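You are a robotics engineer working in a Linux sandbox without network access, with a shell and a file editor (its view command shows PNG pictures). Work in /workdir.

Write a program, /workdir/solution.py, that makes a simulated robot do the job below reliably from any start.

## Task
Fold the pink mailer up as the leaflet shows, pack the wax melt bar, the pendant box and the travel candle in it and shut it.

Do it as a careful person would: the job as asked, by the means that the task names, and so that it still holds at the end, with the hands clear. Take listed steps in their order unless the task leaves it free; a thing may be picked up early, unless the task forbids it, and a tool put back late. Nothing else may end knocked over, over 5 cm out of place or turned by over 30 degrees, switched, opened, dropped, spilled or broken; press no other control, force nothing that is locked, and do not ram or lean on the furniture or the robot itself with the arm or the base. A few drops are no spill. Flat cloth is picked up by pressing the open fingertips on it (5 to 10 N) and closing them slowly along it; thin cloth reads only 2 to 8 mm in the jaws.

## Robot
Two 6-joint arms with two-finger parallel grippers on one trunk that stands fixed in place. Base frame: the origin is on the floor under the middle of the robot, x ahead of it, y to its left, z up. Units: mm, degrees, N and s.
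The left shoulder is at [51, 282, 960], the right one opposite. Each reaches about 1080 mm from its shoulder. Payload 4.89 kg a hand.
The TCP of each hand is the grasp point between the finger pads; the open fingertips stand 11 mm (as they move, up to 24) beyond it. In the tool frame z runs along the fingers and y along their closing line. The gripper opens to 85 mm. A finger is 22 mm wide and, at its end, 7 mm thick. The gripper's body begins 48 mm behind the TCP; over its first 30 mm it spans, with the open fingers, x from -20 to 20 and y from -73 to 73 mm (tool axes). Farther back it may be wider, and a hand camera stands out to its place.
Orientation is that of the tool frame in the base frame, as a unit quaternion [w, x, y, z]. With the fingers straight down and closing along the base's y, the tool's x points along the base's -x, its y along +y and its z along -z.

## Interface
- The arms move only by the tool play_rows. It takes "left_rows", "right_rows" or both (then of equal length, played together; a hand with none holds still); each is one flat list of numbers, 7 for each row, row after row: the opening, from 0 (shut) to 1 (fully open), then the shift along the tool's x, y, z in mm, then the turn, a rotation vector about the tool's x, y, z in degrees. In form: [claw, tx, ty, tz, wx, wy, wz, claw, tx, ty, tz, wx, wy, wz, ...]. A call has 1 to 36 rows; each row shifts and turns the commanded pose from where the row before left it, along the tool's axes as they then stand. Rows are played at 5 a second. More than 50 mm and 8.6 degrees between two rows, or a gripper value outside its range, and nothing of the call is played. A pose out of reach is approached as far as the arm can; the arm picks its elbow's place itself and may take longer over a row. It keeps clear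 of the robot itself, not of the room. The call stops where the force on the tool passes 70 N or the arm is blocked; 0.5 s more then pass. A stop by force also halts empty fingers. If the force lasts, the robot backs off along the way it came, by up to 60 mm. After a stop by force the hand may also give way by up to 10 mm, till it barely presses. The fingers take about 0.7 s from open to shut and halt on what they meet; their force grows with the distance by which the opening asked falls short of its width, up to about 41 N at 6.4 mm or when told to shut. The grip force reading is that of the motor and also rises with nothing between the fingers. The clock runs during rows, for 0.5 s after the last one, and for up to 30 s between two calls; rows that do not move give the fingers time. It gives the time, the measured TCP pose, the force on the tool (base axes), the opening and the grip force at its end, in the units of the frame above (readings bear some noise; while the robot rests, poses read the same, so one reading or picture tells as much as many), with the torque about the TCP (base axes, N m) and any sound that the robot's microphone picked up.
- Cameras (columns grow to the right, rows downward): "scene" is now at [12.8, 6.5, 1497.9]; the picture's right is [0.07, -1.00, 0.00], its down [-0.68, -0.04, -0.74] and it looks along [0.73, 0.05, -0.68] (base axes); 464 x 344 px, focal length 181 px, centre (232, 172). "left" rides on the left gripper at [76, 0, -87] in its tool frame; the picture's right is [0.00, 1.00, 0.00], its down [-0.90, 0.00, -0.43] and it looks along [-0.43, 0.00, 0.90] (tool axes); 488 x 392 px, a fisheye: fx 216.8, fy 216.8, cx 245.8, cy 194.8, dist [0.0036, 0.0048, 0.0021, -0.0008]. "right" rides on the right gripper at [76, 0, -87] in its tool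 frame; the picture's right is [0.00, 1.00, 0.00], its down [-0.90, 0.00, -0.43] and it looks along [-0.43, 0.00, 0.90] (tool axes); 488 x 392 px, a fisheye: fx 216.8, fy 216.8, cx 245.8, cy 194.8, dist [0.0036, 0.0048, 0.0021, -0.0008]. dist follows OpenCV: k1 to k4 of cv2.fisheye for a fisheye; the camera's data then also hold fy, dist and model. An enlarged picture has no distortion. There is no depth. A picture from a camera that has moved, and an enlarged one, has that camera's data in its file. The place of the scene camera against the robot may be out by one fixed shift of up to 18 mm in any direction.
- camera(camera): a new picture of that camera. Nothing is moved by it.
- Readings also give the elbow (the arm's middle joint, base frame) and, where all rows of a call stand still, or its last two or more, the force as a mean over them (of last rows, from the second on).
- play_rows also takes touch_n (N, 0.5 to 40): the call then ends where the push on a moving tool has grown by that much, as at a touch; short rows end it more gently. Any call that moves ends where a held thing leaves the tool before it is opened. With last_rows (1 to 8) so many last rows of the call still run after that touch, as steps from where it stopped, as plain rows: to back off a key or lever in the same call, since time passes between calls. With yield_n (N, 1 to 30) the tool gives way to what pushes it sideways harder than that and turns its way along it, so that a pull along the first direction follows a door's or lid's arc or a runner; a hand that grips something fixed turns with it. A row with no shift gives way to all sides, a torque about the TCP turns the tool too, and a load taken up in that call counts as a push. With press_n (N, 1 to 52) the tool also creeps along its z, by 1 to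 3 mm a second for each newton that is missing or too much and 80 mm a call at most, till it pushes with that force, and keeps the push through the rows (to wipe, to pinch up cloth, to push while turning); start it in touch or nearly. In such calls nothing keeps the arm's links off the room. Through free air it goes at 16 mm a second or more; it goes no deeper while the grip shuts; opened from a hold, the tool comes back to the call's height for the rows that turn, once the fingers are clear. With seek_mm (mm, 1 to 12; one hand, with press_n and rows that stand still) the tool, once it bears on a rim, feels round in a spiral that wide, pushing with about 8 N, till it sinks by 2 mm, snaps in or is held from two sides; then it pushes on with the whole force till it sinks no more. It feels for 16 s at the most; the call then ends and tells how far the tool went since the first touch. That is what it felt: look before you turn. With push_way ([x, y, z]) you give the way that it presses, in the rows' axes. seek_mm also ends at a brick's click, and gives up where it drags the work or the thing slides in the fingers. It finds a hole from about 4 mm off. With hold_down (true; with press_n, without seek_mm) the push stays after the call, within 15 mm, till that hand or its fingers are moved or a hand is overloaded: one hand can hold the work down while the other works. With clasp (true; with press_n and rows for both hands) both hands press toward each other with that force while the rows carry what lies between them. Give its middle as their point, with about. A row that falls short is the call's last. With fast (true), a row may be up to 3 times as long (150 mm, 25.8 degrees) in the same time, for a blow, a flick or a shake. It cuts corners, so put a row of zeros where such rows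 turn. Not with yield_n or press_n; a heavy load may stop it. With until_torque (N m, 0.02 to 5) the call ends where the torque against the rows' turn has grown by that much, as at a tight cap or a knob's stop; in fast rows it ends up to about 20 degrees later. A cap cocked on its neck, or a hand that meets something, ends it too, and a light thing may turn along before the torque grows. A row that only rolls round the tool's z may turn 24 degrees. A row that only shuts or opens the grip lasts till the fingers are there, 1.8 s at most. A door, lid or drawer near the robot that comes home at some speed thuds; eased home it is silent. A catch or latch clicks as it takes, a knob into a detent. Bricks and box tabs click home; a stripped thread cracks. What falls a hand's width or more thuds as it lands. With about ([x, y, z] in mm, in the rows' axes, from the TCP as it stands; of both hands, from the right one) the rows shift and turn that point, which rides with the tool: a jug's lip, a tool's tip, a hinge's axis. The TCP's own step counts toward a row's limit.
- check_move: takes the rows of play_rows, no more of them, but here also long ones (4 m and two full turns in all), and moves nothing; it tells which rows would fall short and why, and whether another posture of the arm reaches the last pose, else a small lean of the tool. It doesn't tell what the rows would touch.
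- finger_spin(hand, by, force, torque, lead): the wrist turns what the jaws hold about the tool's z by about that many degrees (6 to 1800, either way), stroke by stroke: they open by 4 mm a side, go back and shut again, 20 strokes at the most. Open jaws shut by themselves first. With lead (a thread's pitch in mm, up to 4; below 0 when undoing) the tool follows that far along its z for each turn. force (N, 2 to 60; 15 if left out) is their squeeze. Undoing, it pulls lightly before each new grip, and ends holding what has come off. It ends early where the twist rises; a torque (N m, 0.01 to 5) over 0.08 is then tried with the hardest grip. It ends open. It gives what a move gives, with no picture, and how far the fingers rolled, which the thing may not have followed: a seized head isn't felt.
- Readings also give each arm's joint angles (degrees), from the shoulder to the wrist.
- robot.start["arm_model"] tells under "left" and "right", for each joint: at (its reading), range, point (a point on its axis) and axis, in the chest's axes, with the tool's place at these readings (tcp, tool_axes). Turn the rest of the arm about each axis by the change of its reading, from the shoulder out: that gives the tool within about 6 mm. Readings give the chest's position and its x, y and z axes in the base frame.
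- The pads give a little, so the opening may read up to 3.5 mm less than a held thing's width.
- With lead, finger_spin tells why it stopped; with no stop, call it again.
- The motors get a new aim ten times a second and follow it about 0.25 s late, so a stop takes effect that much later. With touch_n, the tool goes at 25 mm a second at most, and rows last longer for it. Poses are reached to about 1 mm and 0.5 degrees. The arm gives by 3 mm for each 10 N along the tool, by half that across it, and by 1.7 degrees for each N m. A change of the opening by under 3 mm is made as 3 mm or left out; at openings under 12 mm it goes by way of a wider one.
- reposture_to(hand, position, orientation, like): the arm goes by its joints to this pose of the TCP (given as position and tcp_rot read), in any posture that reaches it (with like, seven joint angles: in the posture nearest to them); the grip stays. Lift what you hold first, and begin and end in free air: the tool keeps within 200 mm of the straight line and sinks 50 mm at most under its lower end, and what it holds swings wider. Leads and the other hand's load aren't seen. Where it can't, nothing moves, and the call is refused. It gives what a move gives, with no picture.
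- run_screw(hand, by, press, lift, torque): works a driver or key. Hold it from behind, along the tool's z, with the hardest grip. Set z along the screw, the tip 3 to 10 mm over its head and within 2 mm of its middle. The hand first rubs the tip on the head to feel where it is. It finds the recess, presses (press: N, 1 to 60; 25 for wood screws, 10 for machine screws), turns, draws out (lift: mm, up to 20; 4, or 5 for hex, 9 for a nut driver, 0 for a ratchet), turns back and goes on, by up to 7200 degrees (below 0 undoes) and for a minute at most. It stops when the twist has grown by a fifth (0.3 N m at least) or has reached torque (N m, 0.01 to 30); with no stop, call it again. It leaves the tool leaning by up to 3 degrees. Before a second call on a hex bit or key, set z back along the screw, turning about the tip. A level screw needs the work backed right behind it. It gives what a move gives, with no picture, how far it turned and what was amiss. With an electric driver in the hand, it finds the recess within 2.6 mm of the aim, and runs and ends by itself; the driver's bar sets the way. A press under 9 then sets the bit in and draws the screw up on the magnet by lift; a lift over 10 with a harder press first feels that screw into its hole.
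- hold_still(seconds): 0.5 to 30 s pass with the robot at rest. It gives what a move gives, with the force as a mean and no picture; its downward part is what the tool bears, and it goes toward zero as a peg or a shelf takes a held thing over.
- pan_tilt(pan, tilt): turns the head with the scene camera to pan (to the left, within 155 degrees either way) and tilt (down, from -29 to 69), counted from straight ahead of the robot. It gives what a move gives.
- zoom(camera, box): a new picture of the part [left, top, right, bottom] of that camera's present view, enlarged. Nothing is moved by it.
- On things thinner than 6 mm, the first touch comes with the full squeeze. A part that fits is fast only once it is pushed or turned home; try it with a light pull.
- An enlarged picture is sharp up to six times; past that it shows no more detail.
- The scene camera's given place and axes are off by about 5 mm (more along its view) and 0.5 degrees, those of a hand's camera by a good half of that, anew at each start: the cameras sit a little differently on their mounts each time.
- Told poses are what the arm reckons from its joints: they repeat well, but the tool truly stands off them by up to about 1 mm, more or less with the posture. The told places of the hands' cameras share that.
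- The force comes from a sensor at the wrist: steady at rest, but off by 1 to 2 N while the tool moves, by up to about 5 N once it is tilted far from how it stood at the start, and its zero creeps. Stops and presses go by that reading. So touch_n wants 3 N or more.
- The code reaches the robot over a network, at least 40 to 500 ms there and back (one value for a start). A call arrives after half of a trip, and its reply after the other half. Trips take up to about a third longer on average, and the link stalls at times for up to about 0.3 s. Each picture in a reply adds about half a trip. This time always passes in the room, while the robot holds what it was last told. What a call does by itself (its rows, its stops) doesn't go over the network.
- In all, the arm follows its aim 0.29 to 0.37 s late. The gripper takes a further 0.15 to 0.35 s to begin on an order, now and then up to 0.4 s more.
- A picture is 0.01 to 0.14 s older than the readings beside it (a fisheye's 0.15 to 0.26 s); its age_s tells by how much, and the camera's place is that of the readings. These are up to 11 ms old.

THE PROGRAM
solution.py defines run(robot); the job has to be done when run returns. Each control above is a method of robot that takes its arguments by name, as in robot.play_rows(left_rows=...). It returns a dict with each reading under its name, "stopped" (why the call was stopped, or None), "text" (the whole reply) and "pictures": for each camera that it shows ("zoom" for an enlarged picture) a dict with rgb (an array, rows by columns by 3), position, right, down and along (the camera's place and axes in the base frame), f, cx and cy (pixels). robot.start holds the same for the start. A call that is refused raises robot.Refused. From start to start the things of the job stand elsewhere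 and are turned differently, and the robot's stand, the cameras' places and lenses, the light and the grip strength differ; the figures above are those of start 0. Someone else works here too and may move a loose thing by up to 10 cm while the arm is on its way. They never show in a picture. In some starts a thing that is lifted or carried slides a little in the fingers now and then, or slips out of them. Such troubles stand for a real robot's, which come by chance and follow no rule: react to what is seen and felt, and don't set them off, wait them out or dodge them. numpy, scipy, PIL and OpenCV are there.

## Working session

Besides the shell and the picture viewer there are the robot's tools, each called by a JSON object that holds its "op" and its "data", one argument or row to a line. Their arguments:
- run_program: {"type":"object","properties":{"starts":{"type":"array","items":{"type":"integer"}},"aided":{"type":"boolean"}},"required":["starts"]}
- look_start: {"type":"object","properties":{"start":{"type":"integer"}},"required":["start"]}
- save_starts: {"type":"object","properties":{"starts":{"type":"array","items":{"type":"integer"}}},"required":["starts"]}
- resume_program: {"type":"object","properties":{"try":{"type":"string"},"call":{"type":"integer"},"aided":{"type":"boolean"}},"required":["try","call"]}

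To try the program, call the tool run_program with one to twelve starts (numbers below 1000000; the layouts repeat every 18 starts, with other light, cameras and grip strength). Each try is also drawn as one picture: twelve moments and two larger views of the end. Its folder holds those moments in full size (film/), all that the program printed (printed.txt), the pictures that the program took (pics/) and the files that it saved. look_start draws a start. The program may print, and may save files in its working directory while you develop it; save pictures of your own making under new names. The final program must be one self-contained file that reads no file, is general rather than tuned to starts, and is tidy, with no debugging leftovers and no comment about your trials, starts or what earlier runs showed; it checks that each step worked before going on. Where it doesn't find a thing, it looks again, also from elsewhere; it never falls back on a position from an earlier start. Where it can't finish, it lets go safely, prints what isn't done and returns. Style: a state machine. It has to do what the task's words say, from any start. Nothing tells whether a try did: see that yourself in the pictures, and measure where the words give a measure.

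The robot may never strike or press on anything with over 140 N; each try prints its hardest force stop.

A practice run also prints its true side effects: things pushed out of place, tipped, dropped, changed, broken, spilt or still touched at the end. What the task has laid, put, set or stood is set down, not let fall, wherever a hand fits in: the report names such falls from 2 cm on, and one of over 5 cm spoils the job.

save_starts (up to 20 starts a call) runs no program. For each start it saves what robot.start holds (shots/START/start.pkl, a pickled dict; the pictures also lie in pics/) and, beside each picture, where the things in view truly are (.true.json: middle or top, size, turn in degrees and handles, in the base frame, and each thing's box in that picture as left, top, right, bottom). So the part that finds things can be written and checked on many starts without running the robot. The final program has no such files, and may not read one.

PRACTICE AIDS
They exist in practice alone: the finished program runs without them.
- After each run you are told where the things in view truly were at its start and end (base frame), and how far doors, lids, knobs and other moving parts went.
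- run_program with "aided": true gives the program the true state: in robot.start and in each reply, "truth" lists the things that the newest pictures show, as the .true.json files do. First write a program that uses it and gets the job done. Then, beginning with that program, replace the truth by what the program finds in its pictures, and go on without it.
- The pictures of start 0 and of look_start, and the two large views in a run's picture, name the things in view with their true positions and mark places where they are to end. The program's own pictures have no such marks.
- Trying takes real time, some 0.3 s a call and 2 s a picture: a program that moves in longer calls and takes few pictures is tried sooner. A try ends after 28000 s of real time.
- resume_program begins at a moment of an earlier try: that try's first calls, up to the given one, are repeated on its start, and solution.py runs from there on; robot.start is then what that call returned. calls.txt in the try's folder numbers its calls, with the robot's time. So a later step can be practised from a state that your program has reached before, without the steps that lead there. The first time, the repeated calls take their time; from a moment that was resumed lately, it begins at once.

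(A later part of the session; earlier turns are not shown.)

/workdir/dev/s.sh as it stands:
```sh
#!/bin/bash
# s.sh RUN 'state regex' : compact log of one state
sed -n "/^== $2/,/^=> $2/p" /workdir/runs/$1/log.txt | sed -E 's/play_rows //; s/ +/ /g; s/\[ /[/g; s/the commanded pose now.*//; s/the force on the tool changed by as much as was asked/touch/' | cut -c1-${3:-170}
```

```bash
cd /workdir; wc -l src/*.py; cat src/e_job.py
```

```text
  178 src/a_geometry.py
  228 src/b_vision.py
   33 src/c_items.py
  298 src/d_arm.py
  638 src/e_job.py
 1375 total
# ---------------------------------------------------------------------------------------------
# The job: each step gives True if it worked, False to be tried again, or a step to go back to
# ---------------------------------------------------------------------------------------------

RIGHT_SHOULDER = np.array([51.0, -282.0, 960.0])
FOLDING_BAND = (150.0, 245.0)  # the base's y, where both arms reach all folds
PACKING_Y = 170.0
TRAY_FLOOR = 4.0
HOVER = 90.0
ENTRY = -8.0  # the v at which the right hand passes the left one's body
ROOM = 73.5  # how far to each side things may lie and leave room for the lid's wings
FIND, SHUT_LID = "find the blank", "shut the lid"


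class Job:
    def __init__(self, robot):
        self.arms = {side: Arm(robot, side) for side in (LEFT, RIGHT)}
        self.left, self.right = self.arms[LEFT], self.arms[RIGHT]
        self.box = None  # the mailer's frame
        self.folds = {}
        self.calibrated = False
        self.edge_view = None  # shows the table's front edge
        self.goal = None  # where the blank is to lie for folding
        self.pinching = None  # the side whose hand pinches the front wall
        self.lean = 0.0  # of the right hand, about its closing line, with what it carries
        self.places = {}  # of the things in the box, by name

    # -- finding the blank and drawing it to the table's edge --

    def spot_blank(self, view, regions):
        """Before the cameras are calibrated, the blank may look higher or lower than it lies."""
        looks = mailer_looks({})
        frame, score = max((search(view, looks, CARD, region, 6.0, steps(-180, 175, 5))
                            for region in regions), key=lambda match: match[1])
        frame, share = align([view], frame, looks, 0 if self.calibrated else 30,
                             reaches=(12, 8, 5, 3, 2, 2))
        found = score > 0.35 and share > 0.55
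        if found:
            self.box = frame
        return found

    def find_blank(self):
        heights = [self.goal.origin[2]] if self.goal else steps(600, 900, 20)
        regions = [(Frame([750, 100, height], 0), 300, 500) for height in heights]
        for arm, shift in ((self.left, (0, 0)), (self.right, (0, 0)), (self.left, (60, 120)),
                           (self.left, (40, -240)), (self.right, (100, -100))):
            if self.spot_blank(arm.look(BASE, arm.aim.shifted(*shift).opened(1)), regions):
                return True
        return False

    def find_edge(self):
        """The camera stays over the table, so that it sees the top's edge and not the front."""
        for u, v in () if self.goal else ((-10, 0), (20, 130), (20, -130)):
            self.edge_view = self.left.look(Frame(self.box.origin, 0), tips_at(u, v, 260, DOWN, 1))
            if not self.spot_blank(self.edge_view, [(self.box, 200, 200)]):
                return FIND
            # The blank is drawn away from the tray, if sideways at all.
            if self.choose_goal(np.clip(self.box.origin[1] + 20, *FOLDING_BAND)):
                break
        return self.goal is not None

    def choose_goal(self, y):
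        """The front wall is to overhang the table's edge."""
        edge, strength = find_table_edge(self.edge_view, self.box.origin[2])
        found = strength > 0.22
        if found:
            self.goal = edge.shifted(62, y - edge.origin[1])
        return found

    def draw_blank(self, tolerance):
        """The open fingertips press on the blank and slide it."""
        left = self.left
        for drawn in range(6):
            if not self.spot_blank(left.look(self.box, tips_at(15, 0, 200, DOWN, 1)), [(self.box, 200, 200)]):
                return FIND
            u, v, _ = self.goal.to_local(self.box.origin)
            askew = wrap(self.goal.yaw - self.box.yaw)
            if (drawn or self.calibrated) and max(abs(u), abs(v) / 3, 1.5 * abs(askew)) < tolerance:
                return True
            left.move(self.box, tips_at(15, 0, 50, DOWN, 1), tips_at(15, 0, 25, DOWN, 1))
            if not left.lower(45, 4, pace=2):
                return FIND
            left.stay(3, press_n=10)
            height = left.tips(BASE)[2] - CARD
            self.box, self.goal = self.box.at_height(height), self.goal.at_height(height)
            # The blank turns only while it slides, and then lags: a short way is made longer.
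            shift = self.goal.origin - self.box.origin
            detour = 30 * Y * (np.linalg.norm(shift) < 50)
            halfway = Frame(self.box.origin + shift / 2 + detour, self.box.yaw + 0.7 * askew)
            beyond = Frame(self.goal.origin + 0.04 * shift, self.box.yaw + 1.25 * askew)
            held = left.here(self.box)
            left.move(BASE, halfway.pose_to_base(held), beyond.pose_to_base(held),
                      pace=8, turn_pace=2, press_n=10)
            left.move(BASE, left.aim.shifted(z=25))
            self.box = self.goal
        return False

    def calibrate(self):
        """Views of the blank from all round tell how the hand cameras sit on their mounts."""
        box, views = self.box.at_height(self.goal.origin[2]), []
        for side, arm in self.arms.items():
            views += [arm.look(box, overhead(side, roll)) for roll in (90, 10, -70)]
            arm.move(box, parked(side).shifted(v=side * 60))
        box, share = align(views, box, mailer_looks({}), 0, [self.left.mount, self.right.mount])
        self.calibrated = share > 0.6
        if not self.calibrated:
            self.left.mount[:] = self.right.mount[:] = 0
            return FIND
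        self.box = box
        self.choose_goal(self.goal.origin[1])
        return True

    # -- folding --

    def inspect(self, side):
        """Look down on the mailer and bring its frame up to date.

        With the walls up, one view tells little about v: there only a clear shift counts."""
        view = self.arms[side].look(self.box, overhead(side))
        frame, share = align([view], self.box, mailer_looks(self.folds))
        aside = frame.to_local(self.box.origin)[1]
        if share > 0.4:
            self.box = frame.shifted(v=aside) if "front" in self.folds and abs(aside) < 7 else frame
        return view

    def measure_fold(self, side, name):
        view = self.inspect(side)
        self.folds[name], _ = fold_angle(view, self.box, self.folds, name)
        return self.folds[name]

    def slide_box(self, frame):
        """The hand that pinches the front wall slides the box."""
        arm = self.arms[self.pinching]
        arm.move(frame, arm.here(self.box), pace=6, turn_pace=1)
        self.box = frame

    def square_to_edge(self):
        """The side walls are to overhang the table's edge far enough for a finger."""
        square = self.goal.shifted(-45, self.goal.to_local(self.box.origin)[1])
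        if abs(square.to_local(self.box.origin)[0]) > 3 or abs(wrap(square.yaw - self.box.yaw)) > 1.5:
            self.slide_box(square)

    def fold_back_wall(self):
        """Pressed on its overhang, the blank tips up so that the left finger gets under its far end."""
        left, right, box = self.left, self.right, self.box
        under = back_stroke(11)
        left.move(box, under.shifted(v=90, z=110), under.shifted(v=70))
        right.move(box, tips_at(-170, -150, 200, tool_axes(30), 0.6), flat_hold(-135, 55).shifted(v=-30),
                   flat_hold(-108, 6))
        right.move(box, flat_hold(-108, -12), pace=1.5)
        left.move(box, under, pace=15)
        right.move(box, flat_hold(-108, 6), pace=2)
        right.move(box, flat_hold(-100, 25), flat_hold(-27, 30), pace=10)
        right.move(box, flat_hold(-27, 3), pace=3)
        right.hold_down(25)
        left.move(box, *map(back_stroke, steps(11, 170, 2)))
        left.wait(SETTING_TIME)
        left.move(box, *map(back_stroke, steps(168, 111, 3)))
        left.move(box, back_stroke(111).shifted(u=40), pace=5)
        left.move(box, tips_at(95, 180, 85, tool_axes(50, 70, -15)), parked(LEFT))
        right.move(box, flat_hold(-27, 18), pace=5)
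        right.move(box, flat_hold(-177, 48).shifted(v=-55))
        self.folds = {"back": 95, "lid": LID_AT_REST, **both("back ear", -40)}
        if self.measure_fold(LEFT, "back") > 80:
            return True
        if self.folds["back"] > 20:
            return False
        self.folds = {}
        return FIND

    def fold_front_wall(self):
        """The right hand turns the wall up, keeps it, and draws the side walls over the table's edge."""
        right, box = self.right, self.box
        self.left.move(box, parked(LEFT))
        angle = self.folds.get("front", 0)
        first, upright = front_pinch(RIGHT, angle).opened(0.4), front_pinch(RIGHT)
        right.move(box, first.backed(70))
        right.move(box, first, pace=12)
        right.grip(0)
        if right.holds_card():
            right.move(box, *(front_pinch(RIGHT, each) for each in steps(angle, 90, 3)), upright.shifted(z=4))
            right.lower(9, 4, pace=0.6)
            upright = upright.shifted(z=box.pose_to_local(right.measured()).point[2] + 0.7 - upright.point[2])
            right.move(box, upright, pace=5)
            self.folds["front"], self.pinching = 90, RIGHT
            self.square_to_edge()
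        if right.holds_card():
            self.inspect(LEFT)
            return True
        self.pinching = None
        right.grip(0.4)
        right.move(BASE, right.aim.backed(70), pace=12)
        self.measure_fold(LEFT, "front")
        return False

    def take_over(self, side):
        """This side's hand pinches the front wall, and the other lets it go."""
        arm, pinch = self.arms[side], front_pinch(side)
        arm.move(self.box, parked(side), pinch.backed(110).opened(0.3))
        arm.move(self.box, pinch.opened(0.3), pace=15)
        arm.grip(0)
        if not arm.holds_card():
            self.unpinch(side)
            self.inspect(side)
            return False
        self.unpinch(-side)
        self.pinching = side
        return True

    def unpinch(self, side):
        arm = self.arms[side]
        arm.grip(0.3)
        arm.move(BASE, arm.aim.backed(110), pace=15)
        arm.move(self.box, parked(side))

    def fold_front_ear(self, side):
        arm, box = self.arms[side], self.box
        first = front_ear_stroke(side, -20)
        arm.move(box, first.shifted(z=170), first.shifted(z=90))
        arm.move(box, first, pace=15)
        arm.move(box, *(front_ear_stroke(side, angle) for angle in steps(-20, 156, 5)))
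        arm.wait(SETTING_TIME)
        arm.move(box, *(front_ear_stroke(side, angle) for angle in steps(156, 80, 7)))
        arm.move(box, front_ear_stroke(side, 80).shifted(v=side * 15, z=100), pace=12)
        self.folds["front ear", side] = 92
        return self.measure_fold(side, ("front ear", side)) > 72

    def fold_back_ear(self, side):
        arm, box = self.arms[side], self.box
        first = back_ear_stroke(side, -70)
        arm.move(box, parked(side), first.shifted(-20, side * 110, 90), first.backed(55))
        arm.move(box, first, pace=15)
        arm.move(box, *(back_ear_stroke(side, angle) for angle in steps(-70, 163, 5)))
        arm.wait(SETTING_TIME)
        arm.move(box, *(back_ear_stroke(side, angle, 14) for angle in steps(163, 80, 7.5)))
        arm.move(box, back_ear_stroke(side, 80, 14).shifted(v=side * 15, z=100), pace=12)
        self.folds.update({"back": 88, ("back ear", side): 94})
        return self.measure_fold(side, ("back ear", side)) > 72

    def roll_side_wall(self, side):
        self.square_to_edge()
        arm, box = self.arms[side], self.box
        # A push on the back ear's top sets the back wall square; else the ear jams under the roll.
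        over_ear = tips_at(14, side * 87.5, 74, tool_axes(12))
        arm.move(box, over_ear.shifted(-20, side * 15, 110), over_ear.shifted(z=30), over_ear)
        arm.lower(16, 8, pace=1)
        arm.move(box, over_ear.shifted(z=10), pace=5)
        # Up from under the overhang, over the ears, and down inside.
        under = side_stroke(side, 0).shifted(z=-16)
        arm.move(box, over_ear.shifted(-20, side * 60, 70), under.shifted(-25, side * 70, 120),
                 under.shifted(-25, side * 50))
        arm.move(box, under, pace=12)
        arm.move(box, *(side_stroke(side, total) for total in steps(0, 140, 4)),
                 *(side_stroke(side, 140, opening) for opening in steps(0, 0.6, 0.05)))
        arm.move(box, *(side_stroke(side, total, 0.6) for total in steps(140, 225, 2.5)))
        lies_flat = arm.look().shows_pink(box, [(-35, side * v, 0) for v in steps(170, 220, 10)]).all()
        if lies_flat:
            arm.move(BASE, arm.aim.shifted(z=120), pace=15)
            self.inspect(side)
        return not lies_flat

    def lock_side_wall(self, side):
        """A hard squeeze brings the tabs over their slots, a push on the top clicks them home."""
        arm, box = self.arms[side], self.box
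        clicks = arm.clicks
        arm.move(box, *(side_squeeze(side, gap) for gap in (47, 43, 39, 35, 31, 28, 28)), pace=10)
        arm.move(box, *(side_squeeze(side, gap) for gap in (22, 16, 0, 0, 0, 0, 0)))
        arm.grip(0)
        if arm.reading("finger_gap") < 12:
            # The jaws feel where the wall is. Both arms give way to a push between them.
            felt = arm.tips(box)[1] + 0.3 * arm.reading("contact_force") @ box.axes[:, 1]
            box = self.box = box.shifted(v=felt - side * WALL_MIDDLE)
        arm.grip(0.3)
        over_wall = tips_at(0, side * WALL_MIDDLE, RIM + 6, tool_axes(10))
        arm.move(box, over_wall.shifted(z=16).opened(0.3), pace=15)
        arm.move(box, over_wall.shifted(z=14), over_wall, pace=5)
        arm.stay(6, press_n=22)
        arm.move(BASE, arm.measured().shifted(z=35).opened(0), pace=15)
        if arm.clicks == clicks:
            arm.move(box, side_squeeze(side, 51).shifted(z=75), side_squeeze(side, 51).shifted(z=60), pace=5)
            return False
        self.folds.update({(name, side): 90 for name in ("outer", "top", "inner")})
        self.inspect(side)
        return True

    # -- packing --

    def hold_rim(self, side):
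        """The rim is narrow, so the hand first feels for the wall."""
        arm, touch, hold = self.arms[side], wall_touch(side), rim_hold(side)
        arm.move(self.box, parked(side), touch.shifted(0, side * 30, 70), touch.shifted(v=side * 12))
        if arm.move(self.box, touch.shifted(v=-side * 10), pace=1, touch_n=4):
            self.box = self.box.shifted(v=self.box.pose_to_local(arm.measured()).point[1] - touch.point[1])
        arm.move(self.box, touch.shifted(v=side * 5), touch.shifted(0, side * 5, 30), hold.shifted(z=12), pace=12)
        arm.move(self.box, hold.shifted(z=3), pace=4)
        arm.hold_down(20)
        return abs(arm.tips(self.box)[2] - RIM) < 8

    def release_rim(self, side):
        arm, pose = self.arms[side], rim_hold(side)
< truncated lines 307-312 >
...NG_Y - self.goal.origin[1]))
        self.inspect(LEFT)
        if not self.hold_rim(LEFT):
            self.release_rim(LEFT)
            return False
        self.unpinch(RIGHT)
        self.pinching = None
        return True

    def find_item(self, item):
        table = self.box.shifted(100, -370, TRAY_FLOOR)
        for u, v in ((130, -340), (90, -250), (60, -470), (200, -350), (-20, -300)):
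            view = self.right.look(self.box, tips_at(u, v, 230, DOWN, 1))
            place = spot(view, item, (table, 280, 280))
            if place:
                return place
        return None

    def plan_grasp(self, item, place):
        """A frame at the thing and the open hand's pose with a fingertip at its foot's height.

        The camera is on the robot's side, and the hand leans no more than the arm's reach needs."""
        away = place.origin - RIGHT_SHOULDER
        bearing = np.degrees(np.arctan2(away[1], away[0]))
        askew = 0 if item.length == item.width else wrap(place.yaw - bearing, 180)
        frame = Frame(place.origin, bearing + askew)
        further = 3 * turn(Z, -askew) @ X
        for lean in steps(0, 30, 1.5):
            around = touching(np.zeros(3), Z, tool_axes(lean, 180 - askew), (item.width + 24) / JAWS)
            if self.right.reaches(frame, around.backed(HOVER).shifted(*further), around.shifted(*further)):
                break
        self.lean = lean * np.cos(np.radians(askew))
        return frame, around

    def spot_nearby(self, item, frame, around):
        return spot(self.right.look(frame, around.backed(HOVER)), item, (frame, 130, 130))

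    def take(self, item):
        right = self.right
        place = self.find_item(item)
        for _ in range(3):
            if place is None:
                return False
            frame, around = self.plan_grasp(item, place)
            place = self.spot_nearby(item, frame, around)
            if place and np.linalg.norm(place.origin - frame.origin) < 15:
                break
        else:
            return False
        frame, around = self.plan_grasp(item, place)
        right.move(frame, around.backed(35), pace=20)
        if not right.move(frame, around.backed(5), pace=4, touch_n=6):
            right.lower(13, 3.5, pace=1.2)
        # The fingers stop on the tray, on the table beside it, on its rim, or on a thing.
        stop = frame.pose_to_local(right.measured()).point[2] - around.point[2]
        if stop > 8.5:
            self.make_room(item, frame, around)
            return False
        grasp = gripping(item, 0, 0, max(min(stop, 0), stop + 0.8 - item.held_at), around.axes)
        right.move(frame, grasp.opened(around.opening))
        right.grip(grasp.opening)
        right.stay(2)
        right.carrying = right.holds(item.width)
        if right.carrying:
            right.move(BASE, right.aim.backed(34), pace=10)
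        if not right.carrying:
            right.grip(around.opening)
            right.move(frame, around.backed(HOVER))
        return right.carrying

    def make_room(self, item, frame, around):
        """If the thing lies where it was aimed at, it is slid away from what stopped a finger."""
        right = self.right
        unloaded = right.reading("torque")
        right.stay(6, press_n=6)
        stopped_side = np.sign((right.reading("torque") - unloaded) @ frame.axes[:, 0])
        place = self.spot_nearby(item, frame, around)
        if place and np.linalg.norm(place.origin - frame.origin) < 6:
            on_top = touching(item.height * Z, Z, around.axes)
            right.move(frame, on_top.backed(50), on_top.backed(8), pace=20)
            right.lower(16, 3.5)
            right.stay(3, press_n=6)
            right.move(frame, right.here(frame).shifted(v=-18 * stopped_side), pace=3, press_n=6)
            right.move(BASE, right.aim.backed(HOVER), pace=20)

    def offset_in_hand(self, item, pose):
        """How far the thing sits off the middle of the grip along the fingers' width."""
        foot = self.box.shifted(*pose.backed(-tip_reach(pose.opening)).point).shifted(z=-item.held_at)
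        place = spot(self.right.look(self.box, pose), item, (foot, 30, 5), least_share=0.15)
        return foot.to_local(place.origin)[0] if place else 0.0

    def lay_in(self, item):
        """The knuckles fit between the side walls only near the middle, so things are set down there."""
        right, box = self.right, self.box
        axes = tool_axes(self.lean)
        start = right.here(box)
        beside = gripping(item, 0, -230, 36, axes)
        right.move(box, start.shifted(v=min(0, -250 - start.point[1])), beside, pace=30)
        if right.carrying:
            u = 2.5 - self.offset_in_hand(item, beside)
            v = item.end * 16 if item.end else (self.inner_edge(BAR) + self.inner_edge(PENDANT)) / 2
            entry, rest = gripping(item, u, ENTRY, CARD, axes), gripping(item, u, v, CARD, axes)
            right.carrying = right.holds(item.width)
        if right.carrying:
            right.move(box, beside.shifted(v=30, z=52), entry.shifted(z=85), pace=25)
        if right.carrying:
            way_down = entry.shifted(z=30), rest.shifted(z=24), rest.shifted(z=16)
            if not right.move(box, *way_down, pace=5, touch_n=6):
                right.lower(22, 3.5)
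            if right.carrying and right.here(box).point[2] > rest.point[2] + 35:
                right.move(box, entry.shifted(z=85), beside.shifted(v=30, z=52), pace=15)
                return False
            right.carrying = False
            right.grip((item.width + 8) / JAWS)
            self.leave_box()
        else:
            right.move(BASE, right.aim.shifted(z=100))
        return self.seen_in_box(item) or f"take the {item.name}"

    def leave_box(self):
        right = self.right
        risen = right.here(self.box).shifted(z=22)
        centred = risen.shifted(v=ENTRY - risen.point[1])
        right.move(self.box, risen, centred, pace=10)
        right.move(self.box, centred.shifted(-10, 0, 70), centred.shifted(-10, -30, 130), pace=25)

    def seen_in_box(self, item):
        """Note where this thing and those before it lie in the box; tell whether it is there."""
        view = self.inspect(RIGHT)
        for other in ITEMS[:ITEMS.index(item) + 1]:
            place = spot(view, other, (self.box.shifted(z=CARD), 35, 70))
            if place:
                self.places[other.name] = place
        return place is not None

    def inner_edge(self, item):
        """The v of the side that a thing in the box turns to the middle."""
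        place = self.places[item.name]
        askew = np.radians(wrap(place.yaw - self.box.yaw, 180))
        return self.box.to_local(place.origin)[1] - item.end * item.width / 2 / np.cos(askew)

    def push_aside(self, item):
        right, axes = self.right, tool_axes(4)
        wanted, further = ROOM - item.width, 1.0
        for _ in range(3):
            box = self.box
            u = box.to_local(self.places[item.name].origin)[0]
            entry = tips_at(u, ENTRY, 40, axes)
            behind = tips_at(u, self.inner_edge(item) - item.end * (PAD + 5), 14.5, axes)
            right.move(box, entry.shifted(-10, -30, 120), entry.shifted(-10, 0, 60), entry,
                       behind.shifted(z=20), pace=25)
            right.move(box, behind, pace=4, touch_n=5)
            right.move(box, tips_at(u, item.end * (wanted + further - PAD), 14.5, axes), pace=3)
            right.move(box, right.here(box).shifted(v=-item.end * 4))
            self.leave_box()
            if not self.seen_in_box(item):
                break
            short = wanted - item.end * self.inner_edge(item)
            if short < 1.5:
                return True
            further += min(short, 2.5)
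        return False

    # -- shutting --

    def fold_wing(self, side):
        arm, box = self.arms[side], self.box
        first = wing_stroke(side, -25)
        arm.move(box, parked(side), first.shifted(-50, side * 90, 60), first.shifted(0, side * 60, 40))
        arm.move(box, first, pace=15)
        arm.move(box, *(wing_stroke(side, angle) for angle in steps(-25, 156, 5)))
        arm.wait(SETTING_TIME)
        arm.move(box, *(wing_stroke(side, angle) for angle in steps(156, 75, 7.5)))
        arm.move(box, wing_stroke(side, 75).shifted(-10, side * 50, 40), pace=15)
        self.folds["wing", side] = 92
        return self.measure_fold(side, ("wing", side)) > 72

    def change_rim_hand(self):
        if not self.hold_rim(RIGHT):
            self.release_rim(RIGHT)
            return False
        self.release_rim(LEFT)
        return True

    def fold_tuck(self):
        """As the flap is folded, the lid is bent back so that it comes to rest wide open."""
        left, box = self.left, self.box
        first = tuck_pinch(LID_AT_REST, 0).opened(0.6)
        left.move(box, parked(LEFT).shifted(z=60), first.backed(55).shifted(-40, 80), first.backed(55))
        left.move(box, first, pace=15)
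        left.grip(0)
        pinched = left.holds_card()
        if pinched:
            left.move(box, *map(tuck_pinch, np.linspace(LID_AT_REST, -25, 25), np.linspace(0, 118, 25)))
            left.wait(SETTING_TIME)
            left.move(box, *map(tuck_pinch, np.linspace(-25, -20, 11), np.linspace(118, 68, 11)))
            self.folds["tuck"] = 66
        left.grip(0.5)
        left.move(BASE, left.aim.backed(50), pace=15)
        return pinched

    def shut_lid(self):
        left, box = self.left, self.box
        angles = np.concatenate([steps(LID_AT_REST, 63, 2), steps(64, 78, 1)])
        stroke = [lid_stroke(angle) for angle in angles if angle > min(self.folds["lid"], 80) - 6]
        left.move(box, stroke[0].shifted(-20, 0, 45), stroke[0].shifted(z=15))
        left.move(box, *stroke)
        left.move(box, *map(lid_stroke, steps(78, 98, 1.5)), touch_n=20)
        left.wait(SETTING_TIME)
        left.move(BASE, left.aim.shifted(z=24), pace=3)
        left.move(box, lid_stroke(90).shifted(z=185), pace=15)
        return self.lid_is_shut()

    def lid_is_shut(self):
        """Seen level with the rim, a lid that is not shut stands out above it."""
        level = tips_at(0, 200, 118, tool_axes(75, 90, -90))
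        view = self.left.look(self.box, level.shifted(z=130), level)
        self.left.move(self.box, tips_at(-20, 180, 250, tool_axes(20, 90, -90), 0.5))
        angles = steps(-20, 86, 1)
        edge = [outer_face({"back": 90, "lid": angle}, "lid", LID_HINGE + 90, 80)[0] for angle in angles]
        self.folds["lid"] = min(angles[view.shows_pink(self.box, edge)], default=90)
        return self.folds["lid"] == 90

    def clear_hands(self):
        self.release_rim(RIGHT)
        self.right.wait(3)
        if self.lid_is_shut():
            return True
        self.hold_rim(RIGHT)
        return SHUT_LID

    def back_away(self, side):
        """After a stop by force, the hand makes room and looks at the mailer again."""
        arm = self.arms[side]
        arm.move(BASE, arm.aim.backed(60), arm.aim.backed(60).shifted(z=100), pace=10)
        if not arm.carrying:
            self.inspect(side)

    def let_go(self):
        """Set down what is carried, open the hands and draw them back."""
        for arm in self.arms.values():
            with suppress(Blocked, arm.robot.Refused):
                if arm.carrying:
                    arm.lower(120, 4, pace=4)
                arm.carrying = False
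                arm.grip(min(1.0, arm.measured().opening + 0.2))
                arm.move(BASE, arm.aim.backed(90), pace=10)


# ---------------------------------------------------------------------------------------------
# The state machine
# ---------------------------------------------------------------------------------------------

def state(name, action, *arguments):
    return State(name, action, arguments)


def side_wall_states(side):
    return [state(f"roll the {NAMES[side]} side wall over", Job.roll_side_wall, side),
            state(f"lock the {NAMES[side]} side wall", Job.lock_side_wall, side)]


def item_states(item):
    states = [state(f"take the {item.name}", Job.take, item),
              state(f"lay the {item.name} in", Job.lay_in, item)]
    return states + [state(f"push the {item.name} aside", Job.push_aside, item)] * bool(item.end)


State = namedtuple("State", "name action arguments")
STATES = [
    state(FIND, Job.find_blank),
    state("find the table's edge", Job.find_edge),
    state("draw the blank near", Job.draw_blank, 20),
    state("calibrate the cameras", Job.calibrate),
    state("draw the blank to the table's edge", Job.draw_blank, 4),
    state("fold the back wall", Job.fold_back_wall),
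    state("fold the front wall", Job.fold_front_wall),
    state("fold the left back ear", Job.fold_back_ear, LEFT),
    state("fold the left front ear", Job.fold_front_ear, LEFT),
    state("pass the front wall to the left hand", Job.take_over, LEFT),
    state("fold the right back ear", Job.fold_back_ear, RIGHT),
    state("fold the right front ear", Job.fold_front_ear, RIGHT),
    *side_wall_states(RIGHT),
    state("pass the front wall to the right hand", Job.take_over, RIGHT),
    *side_wall_states(LEFT),
    state("set the box on the table", Job.set_on_table),
    *(each for item in ITEMS for each in item_states(item)),
    state("fold the right wing", Job.fold_wing, RIGHT),
    state("pass the rim to the right hand", Job.change_rim_hand),
    state("fold the left wing", Job.fold_wing, LEFT),
    state("fold the tuck flap", Job.fold_tuck),
    state(SHUT_LID, Job.shut_lid),
    state("clear the hands", Job.clear_hands),
]
TRIES = 6


def work(job, state, blocked):
    """Do a step. One stop by force in it counts as a failed try; a second one ends the job."""
    try:
        return state.action(job, *state.arguments)
    except Blocked as trouble:
        if state.name in blocked or trouble.side == job.pinching:
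            raise
        print(f"Was stopped while trying to {state.name}: {trouble}")
        blocked.add(state.name)
        job.back_away(trouble.side)
        return False


def run(robot):
    job = Job(robot)
    names = [state.name for state in STATES]
    failures, blocked = Counter(), set()
    index = 0
    while index < len(STATES) and max(failures.values(), default=0) < TRIES:
        name = names[index]
        try:
            outcome = work(job, STATES[index], blocked)
        except (Blocked, robot.Refused) as trouble:
            print(f"Could not {name}: {trouble}")
            break
        if outcome and not isinstance(outcome, str):
            index += 1
        else:
            failures[name] += 1
            print(f"Did not manage to {name} (try {failures[name]}).")
            index = names.index(outcome or name)
    if index < len(STATES):
        job.let_go()
        print("Not done: " + "; ".join(names[index:]) + ".")
    else:
        print("The mailer is folded, packed and shut.")
```

```bash
cd /workdir; dev/s.sh 047_start502 'lock the right' 200 | head -50; dev/s.sh 047_start479 'roll the right|lock the right' 200 | head -40
```

```text
== lock the right side wall (after call 117)
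 118 352s r 8r tips[-3.1 -82.1 20.4] F[0.4 0.4 0.9] gap 27.6 grip 4 | LFE=91 RFE=91 LBE=92 RBE=93 F=90 B=87 RO=90 RT=99 RI=61 lid=-12? stopped in row 8 (right hand): the held thing left the tool; the 
 119 353s r 1r tips[-3.2 -81.9 20.2] F[1.2 -0.3 5.3] gap 27.6 grip 4 | LFE=91 RFE=91 LBE=92 RBE=92 F=90 B=87 RO=90 RT=99 RI=61 lid=-12?
 120 356s r 7r tips[-3.9 -86.1 19.7] F[1.2 4.7 11. ] gap 22.4 grip 23 | LFE=91 RFE=89 LBE=92 RBE=89 F=90 B=87 RO=89 RT=87 RI=79 lid=-12?
 121 357s r 1r tips[-4.1 -87.1 19.8] F[1.2 2.9 11. ] gap 20.8 grip 24 | LFE=91 RFE=89 LBE=92 RBE=89 F=90 B=87 RO=89 RT=83 RI=85 lid=-12?
 122 359s r 1r tips[-4.3 -86.5 19.3] F[-0.1 1. -0.3] gap 25.2 grip 1 | LFE=91 RFE=89 LBE=92 RBE=89 F=89 B=87 RO=89 RT=83 RI=83 lid=-12?
 123 361s r 5r tips[-0.5 -91.7 86.5] F[0.4 0.3 -0.9] gap 25.2 grip 0 | LFE=91 RFE=89 LBE=92 RBE=89 F=89 B=87? RO=56 RT=59 RI=48 lid=-12
 SHORT [-0.4 -1.3 -5.8]
 124 362s r 4r tips[0.5 -89.8 75.8] F[-0.1 0.3 0.3] gap 0.0 grip 22 | LFE=91 RFE=89 LBE=92 RBE=89 F=89 B=87? RO=50 RT=64 RI=53 lid=-12
 125 364s r 6r tips[1.4 -88.6 72.5] F[-8.5 -2.9 21.2] gap 0.0 grip 19 press_n=22 | LFE=91 RFE=91 LBE=92 RBE=93 F=89 B=87? RO=50 RT=64 RI=55 lid=-12
 126 366s r 3r tips[0.6 -89.8 102.6] F[0.4 -0.3 -0.8] gap 0.0 grip 22 | LFE=91 RFE=91 LBE=92 RBE=93 F=89 B=87? RO=50 RT=57 RI=47 lid=-12
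 SHORT [-0.9 -1.1 -4.9]
 127 368s r 7r tips[-4.3 -70.7 90.8] F[0.2 -0.4 0.1] gap 50.8 grip 0 | LFE=91 RFE=91 LBE=92 RBE=93 F=89 B=87? RO=50 RT=57 RI=47 lid=-12
=> lock the right side wall: False 368s real 746 LFE=91 RFE=91 LBE=92 RBE=93 F=89 B=87? RO=50 RT=57 RI=47 lid=-12 box [622. 248.] 1 z742 t1 err [-0. 1.1 -0.9] -0.1
== lock the right side wall (after call 127)
 128 372s r 13r tips[-1.3 -84.7 31.9] F[5.1 -5.6 16.8] gap 59.2 grip 8 | LFE=91 RFE=132 LBE=92 RBE=121 F=89 B=81 RO=52 RT=76 RI=41 lid=-12?
 129 374s r 7r tips[-5.2 -89.4 27.5] F[2.9 -4.3 20.2] gap 64.3 grip 8 | LFE=91 RFE=134 LBE=92 RBE=103 F=92 B=79 RO=45 RT=83 RI=35 lid=-12?
 130 375s r 1r tips[-5.3 -89.4 27.4] F[2.7 -4.4 20. ] gap 64.3 grip 7 | LFE=91 RFE=134 LBE=92 RBE=104 F=92 B=79 RO=45 RT=83 RI=35 lid=-12?
 131 382s r 1r tips[-4.1 -90.2 30.5] F[0.3 -1.4 4.4] gap 58.9 grip 5 | LFE=91 RFE=130 LBE=92 RBE=110 F=90 B=80 RO=47 RT=76 RI=42 lid=-12?
 SHORT [1. -1.1 10.3]
 132 383s r 5r tips[-3.8 -88.5 78.6] F[-0.3 -0.3 -1.3] gap 28.1 grip 0 | LFE=91 RFE=95 LBE=92 RBE=95 F=89 B=80 RO=43 RT=62 RI=48 lid=-12? stopped in row 5 (right hand): the held thing left the tool; t
 133 384s r 1r tips[0.1 -90.5 92.4] F[0. -0.4 -1.4] gap 26.0 grip 0 | LFE=91 RFE=94 LBE=92 RBE=95 F=88 B=80? RO=42 RT=57 RI=47 lid=-12
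 134 386s r 4r tips[-0.6 -89.6 75.8] F[0.6 0. 0.6] gap 0.0 grip 23 | LFE=91 RFE=94 LBE=92 RBE=95 F=89 B=81 RO=32 RT=69 RI=54 lid=-12? stopped in row 4 (right hand): the held thing left the tool; the c
 135 387s r 1r tips[-0.5 -89.7 76.1] F[0.1 -0.4 0.5] gap 0.0 grip 23 | LFE=91 RFE=94 LBE=92 RBE=95 F=88 B=81 RO=32 RT=68 RI=55 lid=-12?
 136 389s r 6r tips[5.2 -89.5 54.4] F[-2. 0.5 8.2] gap 0.0 grip 19 press_n=22 | LFE=91 RFE=94 LBE=92 RBE=93 F=90 B=77 RO=21 RT=73 RI=64 lid=-12?
 137 391s r 3r tips[3.8 -89.6 87.3] F[0.6 0. -1. ] gap 0.0 grip 24 | LFE=91 RFE=93 LBE=92 RBE=93 F=88 B=77? RO=36 RT=58 RI=47 lid=-12
 138 393s r 8r tips[-3.8 -70.5 90.2] F[0.4 0. 0.2] gap 51.6 grip 0 | LFE=91 RFE=93 LBE=92 RBE=93 F=88 B=77? RO=32 RT=54 RI=45 lid=-12
=> lock the right side wall: False 393s real 807 LFE=91 RFE=93 LBE=92 RBE=93 F=88 B=77? RO=32 RT=54 RI=45 lid=-12 box [623. 248.] 1 z742 t1 err [-1. 1.1 -0.9] -0.1
== lock the right side wall (after call 138)
 139 396s r 13r tips[-4.1 -82.4 17. ] F[0. 0.8 1. ] gap 28.1 grip 0 | LFE=91 RFE=93 LBE=92 RBE=93 F=88 B=78 RO=2 RT=74 RI=65 lid=-12?
 140 399s r 7r tips[-4. -90.2 14.6] F[0.1 -0.5 -0.5] gap 3.2 grip 24 | LFE=91 RFE=91 LBE=92 RBE=93 F=88 B=78 RO=4 RT=76 RI=66 lid=-12?
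 141 400s r 1r tips[-4. -90.2 14.6] F[0.1 -0.6 -0.3] gap 3.2 grip 24 | LFE=91 RFE=91 LBE=92 RBE=93 F=88 B=78 RO=4 RT=76 RI=66 lid=-12?
 142 401s r 1r tips[-4.2 -88.5 16.8] F[-0.8 2.1 2.8] gap 25.6 grip 0 | LFE=91 RFE=91 LBE=92 RBE=93 F=89 B=78 RT=66 RI=71 lid=-12?
 143 403s r 6r tips[0.3 -90.2 92.1] F[-0.3 0.1 -0.2] gap 26.0 grip 0 | LFE=91 RFE=91 LBE=92 RBE=93 F=88 B=78? RO=14 RT=57 RI=46 lid=-12
 144 405s r 4r tips[0. -90.4 75.5] F[-0.1 0.1 -0.1] gap 0.0 grip 24 | LFE=91 RFE=91 LBE=92 RBE=93 F=88 B=78 RO=14 RT=57 RI=46 lid=-12?
 145 407s r 6r tips[6.3 -89.1 51.7] F[-1.3 -0.4 14.3] gap 0.0 grip 19 press_n=22 | LFE=91 RFE=92 LBE=92 RBE=93 F=92 B=71 RO=14 RT=57 RI=46 lid=-12?
 146 408s r 3r tips[5.3 -90.6 83.6] F[0.4 -0.4 -0.7] gap 0.0 grip 23 | LFE=91 RFE=90 LBE=92 RBE=93 F=88 B=71? RO=14 RT=57 RI=46 lid=-12?
 147 411s r 9r tips[-4.5 -69.7 89.9] F[-0.1 -0.2 0.4] gap 51.6 grip 0 | LFE=91 RFE=90 LBE=92 RBE=93 F=88 B=72 RO=14 RT=57 RI=46 lid=-12?
=> lock the right side wall: False 411s real 850 LFE=91 RFE=90 LBE=92 RBE=93 F=88 B=72 RO=14 RT=57 RI=46 lid=-12? box [623. 248.] 1 z742 t1 err [-1. 0.7 -0.9] -0.1
== lock the right side wall (after call 147)
 148 414s r 13r tips[-4.4 -81.7 18. ] F[0.4 -0.2 0. ] gap 28.1 grip 0 | LFE=91 RFE=90 LBE=92 RBE=93 F=88 B=72 RO=13 RT=53 RI=43 lid=-12?
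 149 416s r 7r tips[-3.9 -89.2 14.8] F[0.4 -2.1 0.1] gap 3.2 grip 24 | LFE=91 RFE=91 LBE=92 RBE=93 F=88 B=72 RO=11 RT=52 RI=42 lid=-12?
 150 418s r 1r tips[-3.9 -89.3 14.8] F[0.3 -2.4 -0.1] gap 3.2 grip 24 | LFE=91 RFE=91 LBE=92 RBE=93 F=88 B=72 RO=11 RT=52 RI=42 lid=-12?
 151 419s r 1r tips[-4. -89.3 15.2] F[-0.1 -0.2 -0.2] gap 26.0 grip 0 | LFE=91 RFE=91 LBE=92 RBE=93 F=88 B=72 RO=11 RT=50 RI=41 lid=-12?
 152 421s r 6r tips[-0. -90.1 92.8] F[0.5 -0.3 -1.1] gap 26.0 grip 0 | LFE=91 RFE=91 LBE=92 RBE=93 F=88 B=72? RO=14 RT=50 RI=41 lid=-12?
 153 423s r 4r tips[0. -89.9 75.9] F[0.2 -0.5 0.2] gap 0.0 grip 23 | LFE=91 RFE=91 LBE=92 RBE=93 F=88 B=72 RO=14 RT=50 RI=41 lid=-12?
 154 425s r 6r tips[6.4 -89.1 51.7] F[-1. 0. 13.9] gap 0.0 grip 19 press_n=22 | LFE=91 RFE=91 LBE=92 RBE=93 F=92 B=71 RO=14 RT=50 RI=41 lid=-12?
 155 426s r 3r tips[5.4 -89.8 83.5] F[0.3 -0.3 -1. ] gap 0.0 grip 23 | LFE=91 RFE=91 LBE=92 RBE=93 F=88 B=71? RO=14 RT=50 RI=41 lid=-12?
 156 429s r 9r tips[-4.4 -70.6 90.3] F[-0.2 -0.1 0.1] gap 51.1 grip 0 | LFE=91 RFE=91 LBE=92 RBE=93 F=88 B=72 RO=14 RT=50 RI=41 lid=-12?
=> lock the right side wall: False 429s real 895 LFE=91 RFE=91 LBE=92 RBE=93 F=88 B=72 RO=14 RT=50 RI=41 lid=-12? box [623. 248.] 1 z742 t1 err [-1. 0.7 -0.9] -0.1
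```

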